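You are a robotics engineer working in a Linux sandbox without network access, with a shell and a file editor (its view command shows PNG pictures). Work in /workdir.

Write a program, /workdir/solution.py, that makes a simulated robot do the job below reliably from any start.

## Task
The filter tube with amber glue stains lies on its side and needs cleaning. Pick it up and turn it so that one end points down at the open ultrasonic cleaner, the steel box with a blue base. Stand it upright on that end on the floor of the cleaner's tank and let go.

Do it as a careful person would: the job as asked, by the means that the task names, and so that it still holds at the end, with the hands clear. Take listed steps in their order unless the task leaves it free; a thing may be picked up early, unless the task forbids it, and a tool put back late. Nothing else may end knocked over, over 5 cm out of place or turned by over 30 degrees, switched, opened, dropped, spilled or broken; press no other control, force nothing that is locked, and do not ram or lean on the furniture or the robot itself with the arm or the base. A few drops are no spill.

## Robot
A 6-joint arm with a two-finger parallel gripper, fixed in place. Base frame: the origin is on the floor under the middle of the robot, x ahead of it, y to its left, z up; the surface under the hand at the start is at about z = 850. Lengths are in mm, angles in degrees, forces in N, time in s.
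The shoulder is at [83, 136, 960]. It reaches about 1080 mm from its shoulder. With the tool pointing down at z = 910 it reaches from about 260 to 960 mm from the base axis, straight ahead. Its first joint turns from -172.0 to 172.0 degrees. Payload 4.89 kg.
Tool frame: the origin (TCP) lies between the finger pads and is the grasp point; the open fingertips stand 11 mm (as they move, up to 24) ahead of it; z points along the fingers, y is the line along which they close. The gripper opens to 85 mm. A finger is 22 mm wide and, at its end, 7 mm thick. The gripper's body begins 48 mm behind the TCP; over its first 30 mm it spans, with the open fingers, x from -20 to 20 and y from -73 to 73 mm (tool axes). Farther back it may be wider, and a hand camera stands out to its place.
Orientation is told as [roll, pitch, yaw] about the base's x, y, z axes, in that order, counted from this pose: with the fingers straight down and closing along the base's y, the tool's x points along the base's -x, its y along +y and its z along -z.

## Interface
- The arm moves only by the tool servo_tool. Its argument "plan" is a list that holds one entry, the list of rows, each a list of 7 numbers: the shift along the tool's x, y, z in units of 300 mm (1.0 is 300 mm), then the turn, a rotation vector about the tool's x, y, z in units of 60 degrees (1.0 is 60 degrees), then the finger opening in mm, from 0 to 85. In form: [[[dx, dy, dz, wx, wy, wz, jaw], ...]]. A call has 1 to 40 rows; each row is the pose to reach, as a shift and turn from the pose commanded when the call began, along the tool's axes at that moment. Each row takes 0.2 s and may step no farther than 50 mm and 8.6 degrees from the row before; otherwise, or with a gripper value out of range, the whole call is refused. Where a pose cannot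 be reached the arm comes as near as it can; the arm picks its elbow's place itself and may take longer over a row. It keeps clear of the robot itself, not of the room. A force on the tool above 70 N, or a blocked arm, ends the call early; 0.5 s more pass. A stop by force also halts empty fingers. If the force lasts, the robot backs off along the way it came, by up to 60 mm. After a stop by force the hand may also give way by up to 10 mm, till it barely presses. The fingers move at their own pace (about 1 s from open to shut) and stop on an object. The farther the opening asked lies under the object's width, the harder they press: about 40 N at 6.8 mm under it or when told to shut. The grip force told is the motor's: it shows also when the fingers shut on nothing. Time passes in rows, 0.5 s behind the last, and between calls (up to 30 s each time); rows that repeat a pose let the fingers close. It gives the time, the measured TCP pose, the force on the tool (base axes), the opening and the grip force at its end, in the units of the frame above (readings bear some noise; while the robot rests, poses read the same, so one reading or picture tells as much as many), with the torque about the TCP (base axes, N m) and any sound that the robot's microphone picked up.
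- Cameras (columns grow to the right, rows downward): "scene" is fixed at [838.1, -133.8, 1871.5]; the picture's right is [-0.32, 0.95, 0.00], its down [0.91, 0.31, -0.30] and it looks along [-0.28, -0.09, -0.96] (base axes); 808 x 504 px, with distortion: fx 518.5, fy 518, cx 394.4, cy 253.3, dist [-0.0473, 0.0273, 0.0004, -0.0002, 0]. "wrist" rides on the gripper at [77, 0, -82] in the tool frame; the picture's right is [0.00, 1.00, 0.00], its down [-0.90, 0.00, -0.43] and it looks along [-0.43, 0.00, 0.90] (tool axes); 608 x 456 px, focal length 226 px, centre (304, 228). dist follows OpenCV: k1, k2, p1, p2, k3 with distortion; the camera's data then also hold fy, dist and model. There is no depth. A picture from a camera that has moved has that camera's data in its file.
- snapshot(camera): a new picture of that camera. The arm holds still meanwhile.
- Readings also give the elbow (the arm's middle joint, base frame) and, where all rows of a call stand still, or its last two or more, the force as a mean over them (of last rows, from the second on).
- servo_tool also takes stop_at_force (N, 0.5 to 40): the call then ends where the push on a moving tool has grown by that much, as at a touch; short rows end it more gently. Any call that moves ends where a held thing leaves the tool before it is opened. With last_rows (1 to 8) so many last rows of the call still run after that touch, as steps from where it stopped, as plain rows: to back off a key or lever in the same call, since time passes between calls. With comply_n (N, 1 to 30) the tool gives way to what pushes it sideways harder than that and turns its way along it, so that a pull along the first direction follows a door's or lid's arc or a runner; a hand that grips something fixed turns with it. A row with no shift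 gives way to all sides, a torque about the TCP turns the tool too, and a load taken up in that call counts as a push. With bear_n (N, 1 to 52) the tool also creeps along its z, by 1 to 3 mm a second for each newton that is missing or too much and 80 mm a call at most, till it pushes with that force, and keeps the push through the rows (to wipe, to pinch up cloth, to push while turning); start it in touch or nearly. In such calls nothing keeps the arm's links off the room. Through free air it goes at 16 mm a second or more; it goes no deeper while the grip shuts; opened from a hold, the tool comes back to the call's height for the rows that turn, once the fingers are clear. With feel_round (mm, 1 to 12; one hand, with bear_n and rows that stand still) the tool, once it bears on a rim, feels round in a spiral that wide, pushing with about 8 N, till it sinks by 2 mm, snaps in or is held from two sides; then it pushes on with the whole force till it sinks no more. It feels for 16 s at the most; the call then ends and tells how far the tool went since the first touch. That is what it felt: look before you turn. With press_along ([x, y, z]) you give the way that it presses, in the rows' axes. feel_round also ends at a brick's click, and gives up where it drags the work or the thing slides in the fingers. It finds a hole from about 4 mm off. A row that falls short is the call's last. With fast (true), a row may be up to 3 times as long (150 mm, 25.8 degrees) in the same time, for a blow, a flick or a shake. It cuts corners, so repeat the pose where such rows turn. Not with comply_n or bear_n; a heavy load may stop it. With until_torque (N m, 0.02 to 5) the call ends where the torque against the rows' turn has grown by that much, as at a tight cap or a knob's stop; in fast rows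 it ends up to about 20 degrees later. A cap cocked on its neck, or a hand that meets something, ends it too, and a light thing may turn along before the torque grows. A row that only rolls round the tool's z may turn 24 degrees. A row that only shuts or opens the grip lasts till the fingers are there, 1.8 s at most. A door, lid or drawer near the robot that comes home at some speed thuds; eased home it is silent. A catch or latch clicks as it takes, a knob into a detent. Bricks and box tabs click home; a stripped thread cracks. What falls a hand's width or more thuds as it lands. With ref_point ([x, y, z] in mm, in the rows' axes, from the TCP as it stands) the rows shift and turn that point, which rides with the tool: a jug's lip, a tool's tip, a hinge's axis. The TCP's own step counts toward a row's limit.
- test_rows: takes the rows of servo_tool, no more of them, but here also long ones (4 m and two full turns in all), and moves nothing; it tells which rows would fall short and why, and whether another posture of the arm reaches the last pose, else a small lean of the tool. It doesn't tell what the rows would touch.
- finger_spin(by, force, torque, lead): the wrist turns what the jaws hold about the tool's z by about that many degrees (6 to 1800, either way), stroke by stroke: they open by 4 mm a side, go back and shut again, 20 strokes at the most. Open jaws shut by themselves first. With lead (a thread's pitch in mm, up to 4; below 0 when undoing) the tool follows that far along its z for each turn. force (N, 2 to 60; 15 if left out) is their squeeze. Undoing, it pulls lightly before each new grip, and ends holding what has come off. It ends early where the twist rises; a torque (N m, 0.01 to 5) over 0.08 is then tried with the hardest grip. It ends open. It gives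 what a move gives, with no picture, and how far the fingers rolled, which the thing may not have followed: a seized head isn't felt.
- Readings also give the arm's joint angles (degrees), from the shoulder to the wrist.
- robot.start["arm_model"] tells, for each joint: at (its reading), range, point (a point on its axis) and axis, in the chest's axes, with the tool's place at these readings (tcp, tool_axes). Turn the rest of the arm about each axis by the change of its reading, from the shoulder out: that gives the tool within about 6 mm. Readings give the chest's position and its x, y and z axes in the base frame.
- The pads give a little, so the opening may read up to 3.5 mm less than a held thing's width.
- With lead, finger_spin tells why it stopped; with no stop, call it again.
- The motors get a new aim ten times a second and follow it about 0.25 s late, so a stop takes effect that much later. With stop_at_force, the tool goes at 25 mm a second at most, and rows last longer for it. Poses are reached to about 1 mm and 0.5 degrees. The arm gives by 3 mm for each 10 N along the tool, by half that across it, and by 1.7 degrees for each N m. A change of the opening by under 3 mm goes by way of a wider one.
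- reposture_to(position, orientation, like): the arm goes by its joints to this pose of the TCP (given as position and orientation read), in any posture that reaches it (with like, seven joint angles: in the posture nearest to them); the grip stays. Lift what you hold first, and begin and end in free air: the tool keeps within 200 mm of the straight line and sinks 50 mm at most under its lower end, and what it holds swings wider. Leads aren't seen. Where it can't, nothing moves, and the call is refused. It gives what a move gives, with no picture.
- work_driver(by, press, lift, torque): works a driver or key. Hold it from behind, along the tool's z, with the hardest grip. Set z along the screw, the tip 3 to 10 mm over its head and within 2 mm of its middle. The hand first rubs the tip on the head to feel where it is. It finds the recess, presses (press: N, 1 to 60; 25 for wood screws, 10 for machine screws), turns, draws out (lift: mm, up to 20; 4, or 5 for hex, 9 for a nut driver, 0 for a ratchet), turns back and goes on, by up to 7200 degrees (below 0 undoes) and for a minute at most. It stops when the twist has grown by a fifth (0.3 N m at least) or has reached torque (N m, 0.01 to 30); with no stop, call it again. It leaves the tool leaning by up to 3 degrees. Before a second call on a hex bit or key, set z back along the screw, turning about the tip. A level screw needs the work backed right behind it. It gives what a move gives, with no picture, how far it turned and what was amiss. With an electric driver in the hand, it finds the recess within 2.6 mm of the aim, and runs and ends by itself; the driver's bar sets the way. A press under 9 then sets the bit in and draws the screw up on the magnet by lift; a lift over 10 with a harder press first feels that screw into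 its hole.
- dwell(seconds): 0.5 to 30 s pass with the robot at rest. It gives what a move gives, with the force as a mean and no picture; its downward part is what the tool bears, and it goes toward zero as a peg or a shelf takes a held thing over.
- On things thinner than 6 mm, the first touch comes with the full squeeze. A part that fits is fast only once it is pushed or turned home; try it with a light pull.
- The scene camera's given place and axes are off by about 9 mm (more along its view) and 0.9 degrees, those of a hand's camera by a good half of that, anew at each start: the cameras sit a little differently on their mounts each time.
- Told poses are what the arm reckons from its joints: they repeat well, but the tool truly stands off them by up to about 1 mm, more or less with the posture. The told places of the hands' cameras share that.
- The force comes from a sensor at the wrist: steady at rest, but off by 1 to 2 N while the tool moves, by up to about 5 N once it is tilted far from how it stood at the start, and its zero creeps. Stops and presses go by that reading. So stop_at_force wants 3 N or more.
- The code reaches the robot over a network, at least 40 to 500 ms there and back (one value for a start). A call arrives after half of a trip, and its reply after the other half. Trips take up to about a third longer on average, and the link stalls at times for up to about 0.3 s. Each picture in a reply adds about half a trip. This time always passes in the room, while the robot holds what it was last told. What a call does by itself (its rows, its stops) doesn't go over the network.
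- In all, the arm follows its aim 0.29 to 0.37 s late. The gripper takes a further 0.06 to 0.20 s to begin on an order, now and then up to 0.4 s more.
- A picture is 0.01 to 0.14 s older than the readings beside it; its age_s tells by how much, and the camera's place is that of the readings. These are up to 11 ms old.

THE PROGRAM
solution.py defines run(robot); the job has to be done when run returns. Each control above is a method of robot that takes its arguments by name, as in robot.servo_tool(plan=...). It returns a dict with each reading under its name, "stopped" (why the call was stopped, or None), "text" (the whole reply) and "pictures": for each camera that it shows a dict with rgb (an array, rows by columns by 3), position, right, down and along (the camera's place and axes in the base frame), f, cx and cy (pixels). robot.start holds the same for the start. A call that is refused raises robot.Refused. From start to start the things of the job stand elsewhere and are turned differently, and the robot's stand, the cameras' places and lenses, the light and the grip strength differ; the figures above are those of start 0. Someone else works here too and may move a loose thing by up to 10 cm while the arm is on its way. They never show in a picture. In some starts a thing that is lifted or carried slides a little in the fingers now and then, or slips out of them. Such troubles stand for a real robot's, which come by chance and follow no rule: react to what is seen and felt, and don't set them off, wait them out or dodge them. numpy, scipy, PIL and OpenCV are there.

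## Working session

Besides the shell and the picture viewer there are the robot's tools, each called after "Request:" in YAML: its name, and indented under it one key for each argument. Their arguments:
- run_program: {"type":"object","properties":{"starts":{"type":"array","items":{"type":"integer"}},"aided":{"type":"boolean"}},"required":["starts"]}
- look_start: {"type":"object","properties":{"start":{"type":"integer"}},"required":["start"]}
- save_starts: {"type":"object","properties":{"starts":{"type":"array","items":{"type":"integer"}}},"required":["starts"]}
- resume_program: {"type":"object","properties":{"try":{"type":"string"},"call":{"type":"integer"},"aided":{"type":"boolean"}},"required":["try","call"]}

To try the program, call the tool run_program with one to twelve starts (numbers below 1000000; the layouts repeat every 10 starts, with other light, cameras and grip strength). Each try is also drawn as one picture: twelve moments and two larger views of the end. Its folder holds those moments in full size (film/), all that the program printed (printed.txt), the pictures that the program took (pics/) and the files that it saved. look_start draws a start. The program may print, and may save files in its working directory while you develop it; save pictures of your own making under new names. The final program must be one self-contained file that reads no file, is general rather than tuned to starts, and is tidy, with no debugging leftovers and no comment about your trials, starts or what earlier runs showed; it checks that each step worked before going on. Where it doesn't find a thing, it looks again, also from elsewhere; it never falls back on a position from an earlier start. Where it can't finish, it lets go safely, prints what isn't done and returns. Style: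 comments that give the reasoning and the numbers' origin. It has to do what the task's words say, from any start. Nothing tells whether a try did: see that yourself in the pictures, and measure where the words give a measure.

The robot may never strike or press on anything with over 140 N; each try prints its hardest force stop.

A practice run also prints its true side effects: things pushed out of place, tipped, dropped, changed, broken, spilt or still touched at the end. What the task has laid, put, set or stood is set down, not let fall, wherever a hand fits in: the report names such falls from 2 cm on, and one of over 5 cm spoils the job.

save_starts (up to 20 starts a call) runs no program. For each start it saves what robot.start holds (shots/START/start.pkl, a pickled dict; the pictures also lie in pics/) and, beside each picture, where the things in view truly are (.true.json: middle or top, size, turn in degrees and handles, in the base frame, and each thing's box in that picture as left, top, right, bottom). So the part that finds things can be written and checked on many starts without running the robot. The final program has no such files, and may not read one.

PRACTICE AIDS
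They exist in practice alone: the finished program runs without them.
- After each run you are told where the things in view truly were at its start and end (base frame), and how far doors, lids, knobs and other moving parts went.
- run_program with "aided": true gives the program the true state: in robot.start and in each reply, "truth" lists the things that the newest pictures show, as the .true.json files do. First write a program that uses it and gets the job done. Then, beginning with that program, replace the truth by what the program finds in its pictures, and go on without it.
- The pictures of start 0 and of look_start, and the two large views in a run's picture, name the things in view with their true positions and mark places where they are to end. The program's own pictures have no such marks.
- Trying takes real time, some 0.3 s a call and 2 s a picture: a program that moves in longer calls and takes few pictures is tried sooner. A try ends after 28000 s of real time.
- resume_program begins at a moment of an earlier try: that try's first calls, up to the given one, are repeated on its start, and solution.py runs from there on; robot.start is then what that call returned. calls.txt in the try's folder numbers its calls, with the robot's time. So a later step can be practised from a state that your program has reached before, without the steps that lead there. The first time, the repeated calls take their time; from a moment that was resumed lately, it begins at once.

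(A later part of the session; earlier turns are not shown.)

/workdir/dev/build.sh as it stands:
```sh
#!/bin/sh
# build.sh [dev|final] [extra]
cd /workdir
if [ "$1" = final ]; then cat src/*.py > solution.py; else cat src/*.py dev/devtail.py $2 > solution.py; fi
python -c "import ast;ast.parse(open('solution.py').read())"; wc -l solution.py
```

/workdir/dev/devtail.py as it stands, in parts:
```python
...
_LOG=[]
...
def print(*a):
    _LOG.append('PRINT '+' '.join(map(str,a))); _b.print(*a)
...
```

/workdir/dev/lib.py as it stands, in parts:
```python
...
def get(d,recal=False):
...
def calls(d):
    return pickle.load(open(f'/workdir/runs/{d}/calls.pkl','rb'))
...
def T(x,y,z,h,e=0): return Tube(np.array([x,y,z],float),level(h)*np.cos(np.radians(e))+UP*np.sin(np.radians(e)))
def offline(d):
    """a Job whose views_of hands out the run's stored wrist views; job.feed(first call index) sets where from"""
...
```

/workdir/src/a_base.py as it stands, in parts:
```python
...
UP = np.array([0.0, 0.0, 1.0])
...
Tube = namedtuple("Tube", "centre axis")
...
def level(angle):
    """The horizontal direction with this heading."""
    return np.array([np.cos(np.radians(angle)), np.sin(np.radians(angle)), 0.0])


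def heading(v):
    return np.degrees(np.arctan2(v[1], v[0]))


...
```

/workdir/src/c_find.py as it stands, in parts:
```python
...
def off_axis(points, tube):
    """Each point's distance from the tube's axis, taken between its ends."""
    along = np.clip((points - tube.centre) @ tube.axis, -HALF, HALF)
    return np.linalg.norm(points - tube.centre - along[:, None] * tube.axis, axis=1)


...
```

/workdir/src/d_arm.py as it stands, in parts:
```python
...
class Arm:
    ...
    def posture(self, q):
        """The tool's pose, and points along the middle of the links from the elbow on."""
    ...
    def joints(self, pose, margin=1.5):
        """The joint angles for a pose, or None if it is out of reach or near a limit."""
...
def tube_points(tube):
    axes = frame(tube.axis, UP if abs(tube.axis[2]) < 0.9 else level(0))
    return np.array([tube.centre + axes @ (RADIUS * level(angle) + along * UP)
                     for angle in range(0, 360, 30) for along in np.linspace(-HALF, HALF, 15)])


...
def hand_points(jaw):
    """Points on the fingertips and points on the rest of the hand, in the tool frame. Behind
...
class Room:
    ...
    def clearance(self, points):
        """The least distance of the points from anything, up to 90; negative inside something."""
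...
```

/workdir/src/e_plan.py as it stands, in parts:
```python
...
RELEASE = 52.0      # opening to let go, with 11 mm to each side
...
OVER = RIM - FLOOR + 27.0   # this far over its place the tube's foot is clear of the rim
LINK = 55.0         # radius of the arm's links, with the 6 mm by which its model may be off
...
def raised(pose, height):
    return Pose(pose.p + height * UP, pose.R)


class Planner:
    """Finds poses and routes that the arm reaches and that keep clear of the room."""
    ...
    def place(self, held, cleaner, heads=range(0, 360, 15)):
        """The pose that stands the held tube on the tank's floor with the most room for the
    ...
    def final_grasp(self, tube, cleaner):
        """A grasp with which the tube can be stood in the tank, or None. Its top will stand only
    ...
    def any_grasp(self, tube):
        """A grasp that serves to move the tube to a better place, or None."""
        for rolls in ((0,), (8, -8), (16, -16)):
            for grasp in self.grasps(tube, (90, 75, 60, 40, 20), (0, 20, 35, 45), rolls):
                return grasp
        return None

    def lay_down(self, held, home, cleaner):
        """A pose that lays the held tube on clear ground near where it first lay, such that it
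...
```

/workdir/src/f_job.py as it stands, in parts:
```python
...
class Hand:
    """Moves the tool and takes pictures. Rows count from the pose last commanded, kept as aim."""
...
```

View /workdir/runs/012_start10/film.png

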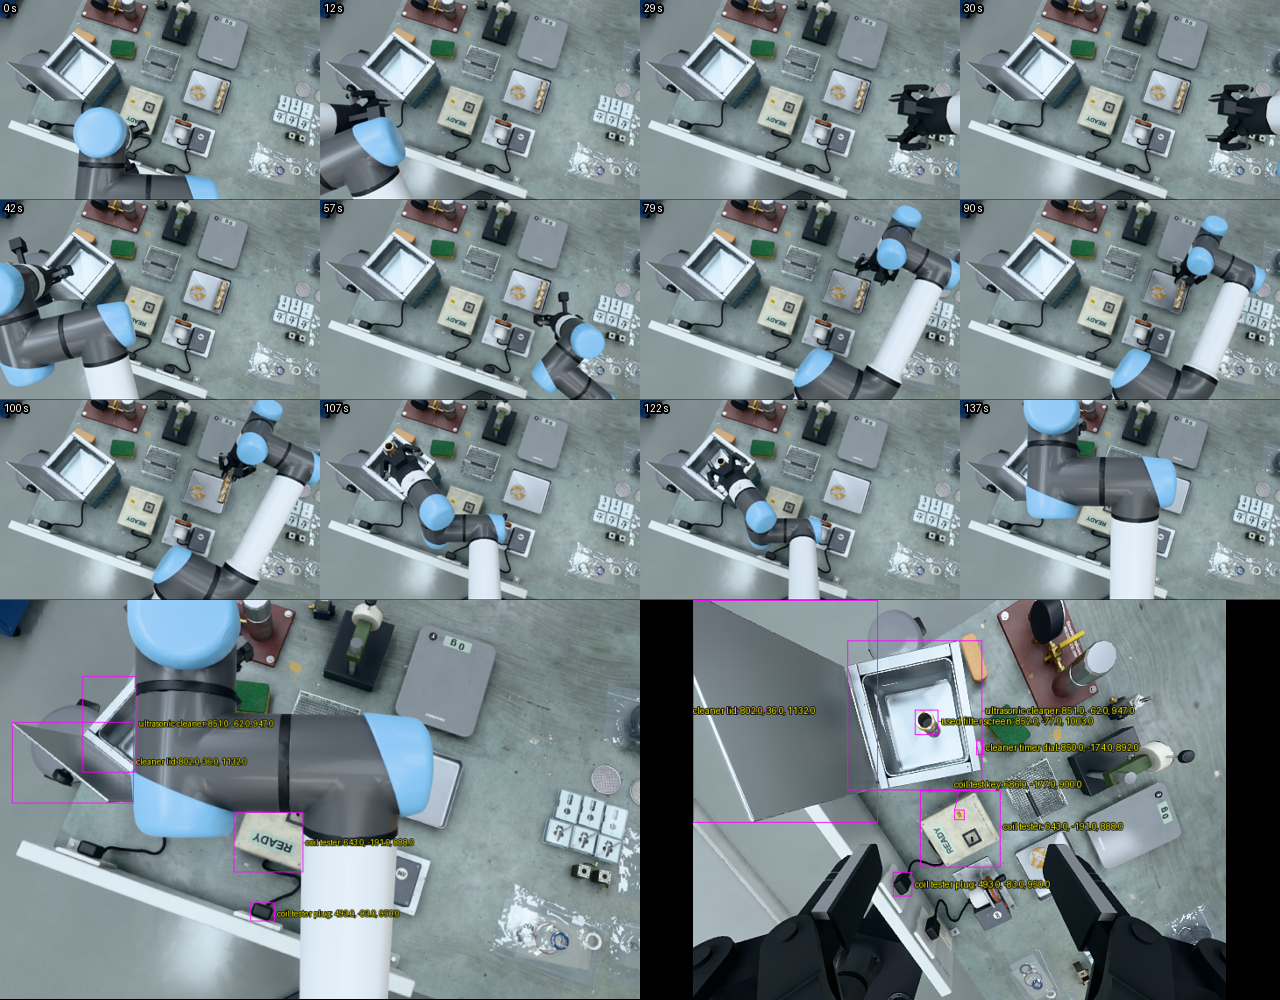

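```bash
cd /workdir && for d in runs/009* runs/010* runs/011* runs/012*; do echo $d $(grep 'place ->' $d/log.txt | tail -1 | cut -c11-90) '|' $(grep 'final_grasp ->' $d/log.txt | tail -1 | cut -c17-140); done
```

```text
runs/009_start0 (P[ 839.6 -65.8 1051.1] h27 l66 s-1, 4.25) [0.2s] | (P[ 530.4 -475. 881.5] h-45 l24 s1, T[36.6 0. 30.8] h-0.0 e24.0, True) [0.8s]
runs/009_start1 (P[ 791.4 -89.8 1051.5] h37 l58 s-1, 11.77) [0.2s] | (P[ 494.5 -509.7 881.1] h-45 l32 s1, T[32.1 0. 35.4] h0.0 e32.0, True) [0.4s]
runs/009_start2 (P[ 626.5 25.8 1049. ] h-125 l58 s-1, 10.70) [0.4s] | None [0.0s]
runs/009_start4 (P[ 821.2 7.5 1052.5] h49 l58 s-1, 12.23) [0.2s] | (P[ 458.7 -474.5 879.3] h-45 l32 s1, T[32.1 0. 35.4] h0.0 e32.0, True) [0.5s]
runs/010_start5 (P[ 788.7 -34.2 1058.9] h76 l53 s-1, 12.68) [0.1s] | (35.37, P[ 459.7 -472.5 885. ] h-53 l32 s1, T[30.8 -0. 37.5] h-0.0 e32.0, 10.60) [4.1s]
runs/010_start6 |
runs/010_start7 (P[ 764.9 -58.6 1051.4] h41 l58 s-1, 8.75) [0.2s] | (35.01, P[ 530.3 -473.5 882.2] h-53 l32 s1, T[30.8 -0. 37.5] h-0.0 e32.0, 10.60) [4.0s]
runs/010_start8 (P[ 567.1 538.4 1045.7] h80 l58 s-1, 3.89) [0.2s] | (34.03, P[751.3 -59.7 883. ] h-172 l32 s1, T[30.8 0. 37.5] h0.0 e32.0, 10.60) [3.5s]
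runs/010_start9 (P[ 226.2 648.5 1044.6] h42 l58 s-1, 3.75) [0.3s] | (40.25, P[743.1 370.9 880.8] h95 l32 s1, T[28.7 -0. 33.3] h-0.0 e32.0, 13.00) [7.2s]
runs/011_start12 (P[ 617. 15.9 1045. ] h-125 l66 s-1, 7.39) [0.3s] | (15.64, P[ 755.5 -436.4 882.7] h-0 l24 s1, T[33. 0. 29.2] h0.0 e24.0, 13.00) [0.5s]
runs/011_start22 (P[ 630.2 34.1 1049.7] h-125 l54 s-1, 12.40) [0.4s] | (20.34, P[ 786.3 -561.9 882.5] h39 l36 s1, T[29.7 0. 37.3] h0.0 e36.0, 13.00) [0.4s]
runs/011_start6 (P[ 672.6 641.5 1053.3] h67 l48 s-1, 8.75) [0.1s] | (12.76, P[762.5 39.3 881.3] h-1 l36 s1, T[26.5 0. 35. ] h-0.0 e36.0, 13.00) [1.5s]
runs/012_start10 (P[ 839.1 -79.6 1050.1] h12 l66 s-1, 4.61) [0.2s] | (10.90, P[ 592.7 -539. 881.6] h135 l24 s1, T[36.6 0. 30.8] h0.0 e24.0, 13.00, [7.83 7.73 0. ]) [1.0s]
runs/012_start11 (P[ 791.2 -94. 1047.2] h37 l58 s-1, 9.32) [0.2s] | (13.70, P[ 497. -513.9 879.3] h-45 l32 s1, T[28.7 0. 33.3] h0.0 e32.0, 13.00, [ 7.77 7.79 -0. ]) [0.4s]
runs/012_start13 (P[ 777.4 -38.6 1051.8] h45 l58 s-1, 8.75) [0.2s] | (12.93, P[ 488.6 -576.5 880.9] h134 l32 s1, T[32.1 -0. 35.4] h0.0 e32.0, 13.00, [7.86 7.69 0. ]) [1.3s]
runs/012_start32 (P[ 621.6 22.1 1046.5] h-125 l58 s-1, 9.43) [0.3s] | (13.70, P[ 764.3 -560.8 883.3] h-0 l32 s1, T[28.7 0. 33.3] h-0.0 e32.0, 13.00, [ 0. 11. -0.]) [0.4s]
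```

```bash
cd /workdir/dev && cat > t25.py <<'E'
from lib import *
for d in ['012_start10','010_start8','010_start9','012_start13']:
    job=offline(d); P=job.planner; c=job.cleaner
    g=P.final_grasp(job.last_seen,c)
    print(d,c.centre,c.yaw,'base-dist',np.linalg.norm((c.centre-P.arm.base)[:2]), 'bearing',heading(c.centre-P.arm.base), g.held.centre,g.score)
    body=np.vstack(hand_points(RELEASE))
    for head in c.yaw+np.arange(0,360,15):
        pose,gap=P.place(g.held,c,[head])
        if pose is None: continue
        out=[]
        for h in (0,OVER/2,OVER):
            q=P.arm.joints(raised(pose,h)); ps,sp=P.arm.posture(q); pts=body@ps.R.T+ps.p
            cl=np.array([P.room.clearance(p[None]) for p in pts[::3]])
            out.append('%.1f %s arm%.0f'%(cl.min(),body[::3][cl.argmin()].round(),P.room.clearance(sp)-LINK))
        print('  rel',round(head-c.yaw),'gap %.1f'%gap,out)
E
python t25.py
```

```text
012_start10 [ 851.  -62. 1044.] 27.0 base-dist 793.3186119082294 bearing -4.475146950585934 [30.89 -0.   31.37] 12.5
  rel 0 gap 3.8 ['3.8 [ 20.  64. -34.] arm35', '19.3 [ 20.  64. -58.] arm35', '28.5 [ 20.  64. -58.] arm35']
  rel 15 gap 1.2 ['1.2 [ 20.  56. -34.] arm35', '17.7 [ 20.  64. -34.] arm35', '26.3 [ 20.  64. -34.] arm35']
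  rel 30 gap -0.6 ['-0.6 [ 20.  64. -34.] arm32', '25.0 [-20.  57. -17.] arm35', '35.0 [-20.  57. -17.] arm35']
  rel 45 gap -8.6 ['-8.6 [ 20. -49. -17.] arm32', '28.0 [ 90.   5. -87.] arm35', '75.0 [-11.  34.  16.] arm35']
  rel 240 gap -210.7 ['-210.5 [ 90. -14. -87.] arm-149', '-148.0 [ 90. -14. -87.] arm-86', '-85.5 [ 90. -14. -87.] arm-24']
  rel 255 gap -210.7 ['-210.5 [ 90. -14. -87.] arm-144', '-148.0 [ 90. -14. -87.] arm-82', '-85.5 [ 90. -14. -87.] arm-21']
  rel 270 gap -210.7 ['-210.5 [ 90. -14. -87.] arm-38', '-148.0 [ 90. -14. -87.] arm-38', '-85.5 [ 90. -14. -87.] arm-30']
  rel 285 gap -210.7 ['-210.5 [ 90. -14. -87.] arm-42', '-148.0 [ 90. -14. -87.] arm-42', '-85.5 [ 90. -14. -87.] arm-21']
  rel 300 gap -210.7 ['-210.5 [ 90. -14. -87.] arm-149', '-148.0 [ 90. -14. -87.] arm-86', '-85.5 [ 90. -14. -87.] arm-24']
  rel 315 gap -73.0 ['-63.7 [  91.   14. -112.] arm-42', '-1.2 [  91.   14. -112.] arm-30', '8.8 [  91.   14. -112.] arm-15']
  rel 330 gap -28.0 ['-14.6 [ 20.  64. -82.] arm-10', '6.6 [ 20.  64. -82.] arm0', '17.5 [ 12.  64. -90.] arm8']
  rel 345 gap 1.2 ['1.2 [ 20. -64. -34.] arm30', '17.5 [ 12.  64. -90.] arm35', '25.0 [ 12.  64. -90.] arm35']
010_start8 [ 571.  553. 1044.] 80.0 base-dist 752.947541333392 bearing 47.260501911141276 [32.1  -0.   35.43] 13.299999999999999
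  rel 0 gap 7.2 ['7.2 [ 20.  64. -34.] arm35', '25.0 [ 20.  57. -17.] arm35', '35.0 [ -4.  64. -34.] arm35']
  rel 15 gap 5.4 ['5.4 [ 12.  57. -17.] arm35', '25.0 [-20.  57. -17.] arm35', '35.0 [-20.  57. -17.] arm35']
  rel 30 gap 3.8 ['3.8 [ 71. -14. -90.] arm35', '29.7 [-12.  57. -17.] arm35', '41.1 [-12.  57. -17.] arm35']
  rel 45 gap -2.8 ['-2.8 [ 20. -57. -17.] arm35', '37.9 [ 90.   9. -87.] arm35', '65.2 [-7. 34. 16.] arm35']
  rel 240 gap -196.0 ['-191.2 [ 96. -14. -99.] arm-129', '-128.7 [ 96. -14. -99.] arm-67', '-66.2 [ 96. -14. -99.] arm-9']
  rel 255 gap -198.7 ['-198.1 [ 90. -14. -87.] arm-125', '-135.6 [ 90. -14. -87.] arm-63', '-73.1 [ 90. -14. -87.] arm-9']
  rel 270 gap -198.7 ['-198.1 [ 90. -14. -87.] arm-42', '-135.6 [ 90. -14. -87.] arm-42', '-73.1 [ 90. -14. -87.] arm-20']
  rel 285 gap -198.7 ['-198.1 [ 90. -14. -87.] arm-46', '-135.6 [ 90. -14. -87.] arm-46', '-73.1 [ 90. -14. -87.] arm-9']
  rel 300 gap -196.0 ['-196.0 [  98.   14. -103.] arm-123', '-133.5 [  98.   14. -103.] arm-61', '-71.0 [  98.   14. -103.] arm-9']
  rel 315 gap -64.7 ['-61.1 [  91.   14. -112.] arm-37', '1.2 [  91.   14. -112.] arm-30', '11.1 [  91.   14. -112.] arm2']
  rel 330 gap -17.9 ['0.3 [ 12.  64. -90.] arm-10', '10.5 [ 12.  64. -90.] arm0', '20.8 [ 12.  64. -90.] arm16']
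  rel 345 gap 6.2 ['6.2 [ 20. -57. -17.] arm30', '18.6 [ 20.  64. -82.] arm35', '27.6 [ 20.  64. -82.] arm35']
010_start9 [ 248.  643. 1044.] -153.0 base-dist 669.824163493674 bearing 73.69976325275125 [34.42 -0.   33.25] 10.6
  rel 120 gap 3.4 ['3.4 [ 20.  64. -34.] arm14', '30.3 [ 90. -14. -87.] arm35', '55.0 [-11. -34.  21.] arm35']
  rel 135 gap -4.6 ['-4.6 [ 20.  49. -17.] arm23', '30.3 [ 90. -14. -87.] arm35', '74.5 [-11. -34.  21.] arm35']
  rel 150 gap -0.6 ['3.4 [ 20.  64. -34.] arm0', '35.0 [-11. -34.  21.] arm0', '45.0 [-11. -34.  21.] arm29']
  rel 165 gap -0.6 ['2.8 [ 12.  57. -17.] arm0', '35.0 [-20. -57. -17.] arm0', '45.0 [-20. -57. -17.] arm2']
  rel 180 gap 0.0 ['5.1 [ 20.  64. -34.] arm0', '21.4 [ 20. -64. -34.] arm0', '30.7 [ 20. -64. -34.] arm0']
  rel 195 gap 3.6 ['3.6 [ 20.  64. -34.] arm10', '17.5 [ 20. -64. -82.] arm10', '25.0 [ 20. -64. -82.] arm10']
  rel 210 gap -24.0 ['-11.2 [ 12. -64. -90.] arm-4', '8.4 [ 12. -64. -90.] arm5', '17.5 [ 12. -64. -90.] arm19']
  rel 225 gap -81.4 ['-81.4 [  95.  -14. -110.] arm-42', '-18.9 [  95.  -14. -110.] arm-30', '6.2 [  95.  -14. -110.] arm-12']
  rel 240 gap -206.7 ['-206.5 [ 90. -14. -87.] arm-145', '-144.0 [ 90. -14. -87.] arm-82', '-81.5 [ 90. -14. -87.] arm-20']
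  rel 255 gap -206.7 ['-206.5 [ 90. -14. -87.] arm-42', '-144.0 [ 90. -14. -87.] arm-42', '-81.5 [ 90. -14. -87.] arm-17']
  rel 270 gap -206.7 ['-206.5 [ 90. -14. -87.] arm-38', '-144.0 [ 90. -14. -87.] arm-38', '-81.5 [ 90. -14. -87.] arm-16']
  rel 285 gap -206.7 ['-206.5 [ 90. -14. -87.] arm-42', '-144.0 [ 90. -14. -87.] arm-42', '-81.5 [ 90. -14. -87.] arm-17']
  rel 300 gap -206.7 ['-206.5 [ 90. -14. -87.] arm-145', '-144.0 [ 90. -14. -87.] arm-82', '-81.5 [ 90. -14. -87.] arm-20']
  rel 315 gap -74.7 ['-65.4 [  91.   14. -112.] arm-46', '-2.9 [  91.   14. -112.] arm-30', '8.8 [  91.   14. -112.] arm-12']
  rel 330 gap -143.4 ['-118.9 [ 20.  64. -82.] arm-13', '-56.4 [ 20.  64. -82.] arm-10', '1.2 [ 12.  64. -90.] arm2']
012_start13 [ 788.  -30. 1044.] 46.0 base-dist 728.6178696683194 bearing -2.359754668933994 [32.1  -0.   35.43] 12.529078344825793
  rel 0 gap 6.3 ['6.3 [ 20.  64. -34.] arm35', '23.1 [ 20.  64. -34.] arm35', '29.1 [ 20.  64. -34.] arm35']
  rel 15 gap 3.8 ['3.8 [ 20.  57. -17.] arm35', '21.6 [ -4.  64. -34.] arm35', '30.9 [ -4.  64. -34.] arm35']
  rel 30 gap 3.8 ['6.2 [ 20.  64. -34.] arm35', '25.0 [-20.  57. -17.] arm35', '35.0 [-20.  57. -17.] arm35']
  rel 45 gap -16.4 ['-7.1 [ 71.   5. -90.] arm35', '37.9 [ 90.   5. -87.] arm35', '65.0 [-2. 30. 21.] arm35']
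  rel 225 gap -93.1 ['-71.5 [  95.  -14. -110.] arm-93', '-9.0 [  95.  -14. -110.] arm-31', '8.8 [  95.  -14. -110.] arm2']
  rel 240 gap -196.0 ['-191.2 [ 96. -14. -99.] arm-133', '-128.7 [ 96. -14. -99.] arm-70', '-66.2 [ 96. -14. -99.] arm-9']
  rel 255 gap -198.7 ['-198.1 [ 90. -14. -87.] arm-46', '-135.6 [ 90. -14. -87.] arm-46', '-73.1 [ 90. -14. -87.] arm-25']
  rel 270 gap -198.7 ['-198.1 [ 90. -14. -87.] arm-42', '-135.6 [ 90. -14. -87.] arm-42', '-73.1 [ 90. -14. -87.] arm-8']
  rel 285 gap -198.7 ['-198.1 [ 90. -14. -87.] arm-46', '-135.6 [ 90. -14. -87.] arm-46', '-73.1 [ 90. -14. -87.] arm-9']
  rel 300 gap -196.0 ['-196.0 [  98.   14. -103.] arm-118', '-133.5 [  98.   14. -103.] arm-55', '-71.0 [  98.   14. -103.] arm-9']
  rel 315 gap -70.4 ['-61.1 [  91.   14. -112.] arm-38', '1.2 [  91.   14. -112.] arm-30', '8.8 [  91.   14. -112.] arm2']
  rel 330 gap -17.9 ['-5.0 [ 20.  64. -82.] arm-9', '8.8 [ 20.  64. -82.] arm0', '17.5 [ 20.  64. -82.] arm20']
  rel 345 gap 5.4 ['5.4 [ 12. -57. -17.] arm30', '18.4 [ 12.  64. -90.] arm35', '25.7 [ 20.  64. -82.] arm35']
```

```bash
cd /workdir/dev && cat > t26.py <<'E'
from lib import *
def truth_all(d):
    C=calls(d); T={}
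    for c in C[:40]:
        for x in c[2].get('truth') or []: T.setdefault(x['name'],x)
    return T
def sample(job,TT,rng):
    tray=TT['steel parts tray']; disc=TT['used strainer disc']; c=np.array(tray['centre']); A=np.column_stack([level(tray['yaw']),level(tray['yaw']+90),UP])
    sz=np.array(tray['size'][:2])/2-2
    while True:
        p=c+A@np.r_[rng.uniform(-1,1,2)*sz,0]; p[2]=868; t=Tube(p,level(rng.uniform(0,180)))
        loc=(tube_points(t)-c)@A
        if (abs(loc[:,:2])<sz).all() and off_axis(np.array([[*disc['centre'][:2],868]]),t)[0]>32+5: return t
if __name__=='__main__':
  for d in sys.argv[1:]:
    job=offline(d); P=job.planner; TT=truth_all(d); rng=np.random.default_rng(1); res=[]; t0=time.time()
    print(d,TT['steel parts tray']['size'],TT['steel parts tray']['yaw'])
    for k in range(24):
        t=sample(job,TT,rng); t1=time.time()
        g=P.final_grasp(t,job.cleaner); r='F'
        if g is None:
            g=P.any_grasp(t); r='-' if g is None else ('R' if P.lay_down(g.held,job.home,job.cleaner) is not None else 'r')
        if r!='F': print('   ',r,t.centre,'%.0f'%heading(t.axis),'%.1fs'%(time.time()-t1), g and (g.held.centre,g.step))
        res.append(r)
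    print(d,''.join(res),'%.0fs'%(time.time()-t0),flush=True)
E
(python t26.py 012_start10 012_start11 012_start32 012_start13 009_start4 > /tmp/a.txt 2>&1 &  python t26.py 010_start5 011_start6 010_start7 010_start8 010_start9 > /tmp/b.txt 2>&1; wait); cat /tmp/a.txt /tmp/b.txt
```

```text
012_start10 [170.0, 150.0, 18.0] 45.0
012_start10 FFFFFFFFFFFFFFFFFFFFFFFF 44s
012_start11 [170.0, 150.0, 18.0] 45.0
012_start11 FFFFFFFFFFFFFFFFFFFFFFFF 17s
012_start32 [170.0, 150.0, 18.0] 90.0
    R [ 812.53 -527.41  868.  ] 66 1.1s (array([-0.  ,  0.  , 14.65]), array([ 0., -0.,  0.]))
    R [ 841.5  -485.03  868.  ] 72 1.1s (array([20.  , -0.  , 14.65]), array([-15.21,   4.98,   0.  ]))
    R [ 838.09 -516.18  868.  ] 62 0.8s (array([-4.32, -0.  , 16.11]), array([-0.,  0.,  0.]))
    R [ 789.4  -534.42  868.  ] 45 0.9s (array([-3.33,  0.  , 12.42]), array([ 0., -0.,  0.]))
    R [ 817.16 -529.14  868.  ] 66 1.0s (array([ 0.  , -0.  , 14.65]), array([ 0., -0.,  0.]))
    R [ 814.11 -531.96  868.  ] 54 0.9s (array([ 0.  , -0.  , 14.65]), array([ 0., -0.,  0.]))
    R [ 805.73 -528.59  868.  ] 58 1.0s (array([ 0.  ,  0.  , 14.65]), array([ 0., -0.,  0.]))
    R [ 749.62 -487.19  868.  ] 93 2.2s (array([20.  , -0.  , 10.82]), array([21.97,  1.12,  0.  ]))
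012_start32 FFRFRFFFFFRFRRFFFFRRFFRF 29s
012_start13 [170.0, 150.0, 18.0] 45.0
012_start13 FFFFFFFFFFFFFFFFFFFFFFFF 53s
009_start4 [170.0, 150.0, 18.0] 45.0
009_start4 FFFFFFFFFFFFFFFFFFFFFFFF 19s
010_start5 [170.0, 150.0, 18.0] 45.0
010_start5 FFFFFFFFFFFFFFFFFFFFFFFF 48s
011_start6 [170.0, 150.0, 18.0] 90.0
011_start6 FFFFFFFFFFFFFFFFFFFFFFFF 46s
010_start7 [170.0, 150.0, 18.0] 45.0
010_start7 FFFFFFFFFFFFFFFFFFFFFFFF 51s
010_start8 [170.0, 150.0, 18.0] 90.0
010_start8 FFFFFFFFFFFFFFFFFFFFFFFF 48s
010_start9 [170.0, 150.0, 18.0] 135.0
010_start9 FFFFFFFFFFFFFFFFFFFFFFFF 92s
```

```bash
cd /workdir && cat > dev/x_relay.py <<'E'

_fg=Planner.final_grasp
def _fg2(s,*a):
    if not hasattr(s,'once'):
        s.once=1; return None
    return _fg(s,*a)
Planner.final_grasp=_fg2
E
dev/build.sh dev dev/x_relay.py
```

```text
1384 solution.py
```

Request:
run_program:
  starts: [42,19]
  aided: true

```text
start 42: the program ran to its end; ended at 159 s after 86 calls; force stops 0; side effects: none; picture: runs/013_start42/film.png
truly, at the start (base frame, mm): used filter screen middle [805.0, -561.0, 868.0], turned 90.0 degrees; ultrasonic cleaner plug middle [458.0, 20.0, 950.0], turned 90.0 degrees; cleaner lid middle [556.0, -72.0, 1132.0], turned to 105.0 degrees (shut 0.0, open 105.0); ultrasonic cleaner middle [620.0, 18.0, 947.0], turned 145.0 degrees; ultrasonic cleaner cord middle [522.0, -43.0, 867.0]; cleaner timer dial middle [720.0, 69.0, 892.0], turned to 0.0 degrees (shut 0.0, open 180.0)
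truly, at the end (base frame, mm): used filter screen middle [610.0, 6.0, 1003.0], turned -45.0 degrees; cleaner lid middle [556.0, -72.0, 1132.0], turned to 105.0 degrees (shut 0.0, open 105.0); ultrasonic cleaner plug middle [458.0, 20.0, 950.0], turned 90.0 degrees; ultrasonic cleaner middle [620.0, 18.0, 947.0], turned 145.0 degrees; coil tester plug middle [458.0, -310.0, 950.0], turned 90.0 degrees; coil test key middle [660.0, -240.0, 900.0], slid to -0.0 (shut 0.0, open 2.0)
truly, parts that move: cleaner lid turns from 0 (shut) to 105 (open) degrees: 105 at the start, 105 to 105 on the way, 105 at the end; cleaner timer dial turns from 0 (shut) to 180 (open) degrees: 0 at the start, 0 to 0 on the way, 0 at the end; coil test key slides from 0 (shut) to 2 (open) mm: -0 at the start, -0 to -0 on the way, -0 at the end; encoder wheel crank turns from 0 (shut) to 360 (open) degrees: 0 at the start, 0 to 0 on the way, 0 at the end; counter zero key slides from 0 (shut) to 2 (open) mm: -0 at the start, -0 to -0 on the way, -0 at the end; nozzle case lid turns from 0 (shut) to 170 (open) degrees: -0 at the start, -0 to -0 on the way, -0 at the end; needle case lid turns from 0 (shut) to 170 (open) degrees: -0 at the start, -0 to -0 on the way, -0 at the end; nozzle case lid turns from 0 (shut) to 170 (open) degrees: -0 at the start, -0 to -0 on the way, -0 at the end
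Setback: the tube is not where it was.
Done: the tube stands upright on the floor of the cleaner's tank.

start 19: the program ran to its end; ended at 227 s after 105 calls; force stops 0; side effects: none; picture: runs/013_start19/film.png
truly, at the start (base frame, mm): used filter screen middle [754.0, 385.0, 868.0], turned 135.0 degrees; pulse counter plug middle [430.0, 218.0, 950.0], turned 135.0 degrees; counter zero key middle [596.0, 274.0, 912.0], slid to -0.0 (shut 0.0, open 2.0); pulse counter cord middle [484.0, 218.0, 867.0]; wine-red-ring seal kit middle [813.0, 35.0, 859.0], turned 135.0 degrees; encoder wheel crank middle [561.0, 349.0, 914.0], turned to 0.0 degrees (shut 0.0, open 360.0)
truly, at the end (base frame, mm): used filter screen middle [238.0, 655.0, 1003.0], turned -61.0 degrees; cleaner lid middle [295.0, 551.0, 1134.0], turned to 100.1 degrees (shut 0.0, open 105.0); ultrasonic cleaner middle [248.0, 643.0, 947.0], turned -153.0 degrees; coil tester plug middle [331.0, 317.0, 950.0], turned 135.0 degrees; coil test key middle [424.0, 509.0, 900.0], slid to -0.0 (shut 0.0, open 2.0); ultrasonic cleaner plug middle [98.0, 550.0, 950.0], turned 135.0 degrees; coil tester middle [438.0, 467.0, 888.0], turned 135.0 degrees; ultrasonic cleaner cord middle [217.0, 552.0, 868.0]
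truly, parts that move: counter zero key slides from 0 (shut) to 2 (open) mm: -0 at the start, -0 to -0 on the way, -0 at the end; encoder wheel crank turns from 0 (shut) to 360 (open) degrees: 0 at the start, 0 to 0 on the way, 0 at the end; cleaner lid turns from 0 (shut) to 105 (open) degrees: 100 at the start, 100 to 100.1 on the way, 100.1 at the end; coil test key slides from 0 (shut) to 2 (open) mm: -0 at the start, -0 to -0 on the way, -0 at the end; nozzle case lid turns from 0 (shut) to 170 (open) degrees: -0 at the start, -0 to -0 on the way, -0 at the end; needle case lid turns from 0 (shut) to 170 (open) degrees: -0 at the start, -0 to -0 on the way, -0 at the end; nozzle case lid turns from 0 (shut) to 170 (open) degrees: -0 at the start, -0 to -0 on the way, -0 at the end; nozzle case lid turns from 0 (shut) to 170 (open) degrees: -0 at the start, -0 to -0 on the way, -0 at the end
Done: the tube stands upright on the floor of the cleaner's tank.
```

```bash
cd /workdir && cat > dev/lg.sh <<'E'
#!/bin/sh
# compact log: lg.sh run [from-call]
awk -v f=${2:-37} '$1+0>=f{on=1} on' /workdir/runs/$1/log.txt | grep -v -e 'route ->' -e is_blotched -e edge_points -e 'calibrate ->' | sed -e 's/ T\[[^]]*\] w/ w/' -e 's/ q\[[^]]*\]//' -e 's/mean force.*//' -e 's/the force on the tool changed.*/TOUCH/' -e 's/ \[[0-9.]*s\]$//' | cut -c1-150
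E
chmod +x dev/lg.sh; dev/lg.sh 013_start19 37 | grep -v -e 'place ->' | head -100
```

```text
37 t76.1 n6 [754.8, 384.5, 957.5] F[-0.3, -0.2, 0.2] w85.2 
38 t78.2 n2 [754.5, 384.4, 956.6] F[0.0, 0.2, 0.1] w40.4 
39 t80.9 n9 [754.5, 384.5, 916.9] F[-0.1, 0.2, 0.8] w40.0 
40 snap wrist ([754.0, 385.0, 868.0], 135.0, 90)
  fit_tube -> (T[752.9 383.  866.4] h44.5 e0.0, 0.84)
41 t82.8 n2 [753.0, 383.1, 916.8] F[-0.3, 0.0, 0.5] w40.4 
42 t85.3 n8 [753.0, 383.0, 893.8] F[-0.3, -0.1, 0.7] w40.0 
43 t87.0 n4 [744.9, 390.8, 893.9] F[0.5, 0.0, 0.2] w40.4 
44 t90.3 n12 [745.4, 390.6, 877.0] F[0.2, -0.1, 0.5] w40.0 
45 snap wrist ([751.0, 388.0, 868.0], 135.0, 90)
  fit_tube -> (T[750.1 386.3 866.4] h44.5 e0.0, 0.84)
46 t92.8 n2 [745.2, 390.7, 877.7] F[0.3, -0.6, 2.3] w28.3 
47 snap wrist ([746.0, 392.0, 868.0], 135.0, 90)
  fit_tube -> (T[747.4 390.3 866.4] h46.4 e0.0, 0.74)
48 t95.7 n7 [745.0, 390.7, 917.1] F[-0.2, 0.1, -0.9] w28.3 
49 t98.5 n9 [744.8, 390.7, 1106.9] F[0.0, 0.0, -0.6] w28.3 
  final_grasp -> (16.60, P[707.1 352.3 879.4] h45 l32 s1, T[32.1  0.  35.4] h0.0 e32.0, 13.00, [ 0. -0.  0.])
  lay_down -> P[737.6 385.1 877.7] h45 l0 s1
50 t102.4 n6 [737.9, 384.6, 957.5] F[-0.1, -0.1, -0.3] w28.3 
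51 t106.1 n14 [737.9, 385.0, 889.4] F[-0.2, 0.1, -0.4] w28.3 
52 t109.0 n15 [737.7, 385.1, 879.3] F[-0.2, -0.1, 1.4] w28.3 stopped in row 10: TOUCH
  feel_down -> True
53 t110.7 n2 [737.8, 385.1, 879.2] F[-0.2, -0.1, 0.4] w40.4 
54 t113.6 n10 [737.6, 384.9, 924.1] F[0.1, 0.2, -0.6] w40.4 
55 t115.1 n3 [738.4, 385.4, 959.1] F[0.7, 0.4, 0.5] w40.4 
56 t117.7 n8 [739.4, 385.6, 1129.1] F[0.3, 0.1, 0.5] w40.4 
57 t119.6 n2 [739.4, 385.6, 1129.1] F[0.3, 0.4, 0.3] w85.2 
58 snap scene ([739.0, 387.0, 868.0], 133.0, 90)
  spot_tubes -> ((0.77, [739.84 387.7  864.5 ], 40), (0.43, [668.81 439.75 864.5 ], 110), (0.22, [556.75 345.4  864.5 ], 150), (0.22, [598.9  764.28 8
59 t129.4 n40 [676.0, 429.1, 1206.4] F[0.5, 0.5, 0.2] w85.2 
60 t132.0 n8 [665.2, 434.6, 1219.2] F[0.2, 0.2, 0.8] w85.2 
61 snap wrist ([739.0, 387.0, 868.0], 133.0, 90)
62 t134.0 n3 [626.0, 413.0, 1219.3] F[0.4, -0.1, 0.5] w85.2 
63 snap wrist ([739.0, 387.0, 868.0], 133.0, 90)
64 t136.0 n3 [642.3, 473.6, 1218.8] F[0.1, -0.6, 0.6] w85.2 
65 snap wrist ([739.0, 387.0, 868.0], 133.0, 90)
  spot_tubes -> ((0.76, [739.84 387.7  864.5 ], 40), (0.38, [678.59 432.75 864.5 ], 100), (0.30, [537.13 322.03 864.5 ], 130), (0.16, [688.55 346.54 8
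66 t146.6 n40 [685.6, 329.5, 1029.5] F[-0.4, 0.6, 0.7] w85.2 
67 t148.5 n5 [677.0, 314.6, 1012.4] F[-0.5, 0.6, 1.0] w85.2 
68 snap wrist ([739.0, 387.0, 868.0], 133.0, 90)
69 t150.6 n3 [638.3, 292.2, 1013.0] F[0.1, 0.6, 0.8] w85.2 
70 snap wrist ([739.0, 387.0, 868.0], 133.0, 90)
71 t152.8 n4 [654.9, 354.1, 1011.9] F[-0.9, -0.1, 0.9] w85.2 
72 snap wrist ([739.0, 387.0, 868.0], 133.0, 90)
73 t154.8 n3 [613.4, 391.2, 1013.0] F[-0.5, 0.0, 0.9] w85.2 
74 snap wrist ([739.0, 387.0, 868.0], 133.0, 90)
75 t157.6 n7 [741.0, 237.7, 1012.9] F[-0.4, 0.2, 0.7] w85.2 
76 snap wrist ([739.0, 387.0, 868.0], 133.0, 90)
  guess_tubes -> (T[743.3 389.  864.1] h47.9 e0.9, T[685.2 399.8 851.8] h-62.7 e12.2)
  fit_tube -> (T[739.4 386.3 865.6] h42.7 e-0.2, 0.79)
  fit_tube -> (T[739.3 386.3 865.6] h42.7 e-0.2, 0.79)
  fit_tube -> (T[739.4 386.3 865.6] h42.7 e-0.1, 0.79)
  fit_tube -> (T[739.4 386.3 865.6] h42.7 e-0.1, 0.79)
  fit_tube -> (T[693.8 401.6 853.4] h-53.5 e25.1, 0.36)
  fit_tube -> (T[693.8 401.6 853.4] h-53.4 e25.0, 0.36)
  fit_tube -> (T[739.1 386.2 866.6] h42.7 e-0.1, 0.78)
  refine_tube -> T[739.1 386.2 866.6] h42.7 e-0.1
  study -> T[739.1 386.2 866.6] h42.7 e0.0
  final_grasp -> (11.10, P[705.3 355.  879.8] h43 l28 s1, T[34.4 -0.  33.2] h-0.0 e28.0, 13.00, [-7.47  8.08 -0.  ])
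77 t164.1 n5 [706.0, 355.5, 960.3] F[-0.9, 0.3, 0.6] w85.2 
78 t166.0 n2 [706.0, 355.2, 960.4] F[-0.7, 0.1, 0.6] w40.0 
79 t168.7 n9 [706.0, 355.4, 920.3] F[-1.1, 0.7, 1.7] w40.0 
80 snap wrist ([739.0, 387.0, 868.0], 133.0, 90)
  fit_tube -> (T[738.8 386.  866.6] h42.4 e0.0, 0.84)
81 t170.6 n2 [705.0, 355.1, 920.1] F[-1.0, 0.6, 1.5] w40.0 
82 t173.1 n8 [704.7, 355.1, 897.1] F[-1.0, 0.5, 1.3] w40.0 
83 t174.8 n4 [698.1, 362.7, 897.3] F[-0.6, -0.2, 1.1] w40.0 
84 t178.1 n12 [697.7, 362.9, 879.7] F[-0.6, 0.3, 1.5] w40.0 
85 snap wrist ([737.0, 390.0, 868.0], 130.0, 90)
  fit_tube -> (T[737.1 388.8 866.6] h39.6 e0.0, 0.81)
86 t180.4 n2 [697.6, 362.9, 879.7] F[-0.9, 0.3, 1.1] w28.3 
87 snap wrist ([733.0, 396.0, 868.0], 133.0, 90)
  fit_tube -> (T[732.9 395.4 866.6] h41.9 e-0.0, 0.81)
88 t183.2 n7 [697.6, 362.8, 920.2] F[-0.9, 0.6, 0.3] w28.3 
89 t186.0 n9 [698.2, 363.7, 1110.0] F[-0.8, 0.2, 0.5] w28.3 
90 snap wrist ([734.0, 397.0, 1096.0], 132.0, 86)
  follow_slide -> (T[35.6  0.1 36.1] h0.9 e31.5, 0.99)
91 t196.2 n40 [231.7, 651.6, 1188.4] F[-1.6, 0.6, 1.5] w28.9 
92 t197.5 n2 [231.0, 650.2, 1178.6] F[-1.8, 0.8, 1.5] w28.9 
93 snap wrist ([245.0, 663.0, 1122.0], -61.0, 10)
  follow_slide -> (T[36.8  0.5 48.4] h1.1 e41.5, 0.93)
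  fit_cleaner -> (C[ 248.9  646.2 1044. ] 206.8, 0.63)
94 t200.1 n3 [231.3, 649.5, 1189.8] F[-1.1, 0.6, 0.6] w28.9 
95 snap wrist ([238.0, 656.0, 1130.0], -61.0, 0)
  follow_slide -> (T[36.7  0.7 48.7] h1.1 e41.2, 0.94)
  fit_cleaner -> (C[ 248.3  646.  1044. ] 206.9, 0.63)
96 t206.6 n23 [230.7, 649.7, 1076.1] F[-1.5, 0.5, 1.9] w28.9 
97 t209.8 n15 [230.4, 649.6, 1063.9] F[-1.2, 0.9, 2.2] w28.9 stopped in row 11: TOUCH
  feel_down -> True
98 t211.5 n2 [230.4, 649.6, 1063.9] F[-1.2, 0.7, 1.9] w52.8 
99 t214.4 n10 [230.6, 649.8, 1108.8] F[-1.3, 0.2, 1.1] w52.8 
100 t216.3 n5 [230.0, 649.0, 1188.7] F[-1.4, 0.2, 1.1] w52.8 
101 t218.2 n2 [230.0, 649.0, 1188.9] F[-1.4, 0.3, 0.8] w85.2 
102 t223.8 n23 [180.5, 579.1, 1285.4] F[-0.4, 0.3, 0.1] w85.2 
103 snap wrist ([238.0, 655.0, 1003.0], -61.0, 0)
104 t226.7 n7 [324.5, 537.4, 1286.3] F[-0.3, 0.0, -0.3] w85.2 
105 snap wrist ([238.0, 655.0, 1003.0], -61.0, 0)
  fit_tube -> (T[ 238.2  655.5 1003. ] h0.0 e90.0, 0.46)
  standing_tube -> T[ 238.2  655.5 1003. ] h0.0 e90.0
PRINT Done: the tube stands upright on the floor of the cleaner's tank.
```

```bash
cd /workdir && cat > dev/x_drop.py <<'E'

_FRAC=(0.25,1.0)
_follow=Hand.follow
def _follow2(s,poses,**o):
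    if s.jaw==0 and len(poses)>14 and not o and not hasattr(s,'dropped'):
        s.dropped=1; f=np.random.default_rng().uniform(*_FRAC); k=max(1,min(int(f*len(poses)),len(poses)))
        _LOG.append('DEV DROP at %.2f'%f); _b.print('dev drop at %.2f'%f)
        _follow(s,poses[:k]); s.jaw=45.; _follow(s,[s.aim]*3); s.jaw=0.; _follow(s,[s.aim]*2)
        return False
    return _follow(s,poses,**o)
Hand.follow=_follow2
E
dev/build.sh dev dev/x_drop.py
```

```text
1388 solution.py
```

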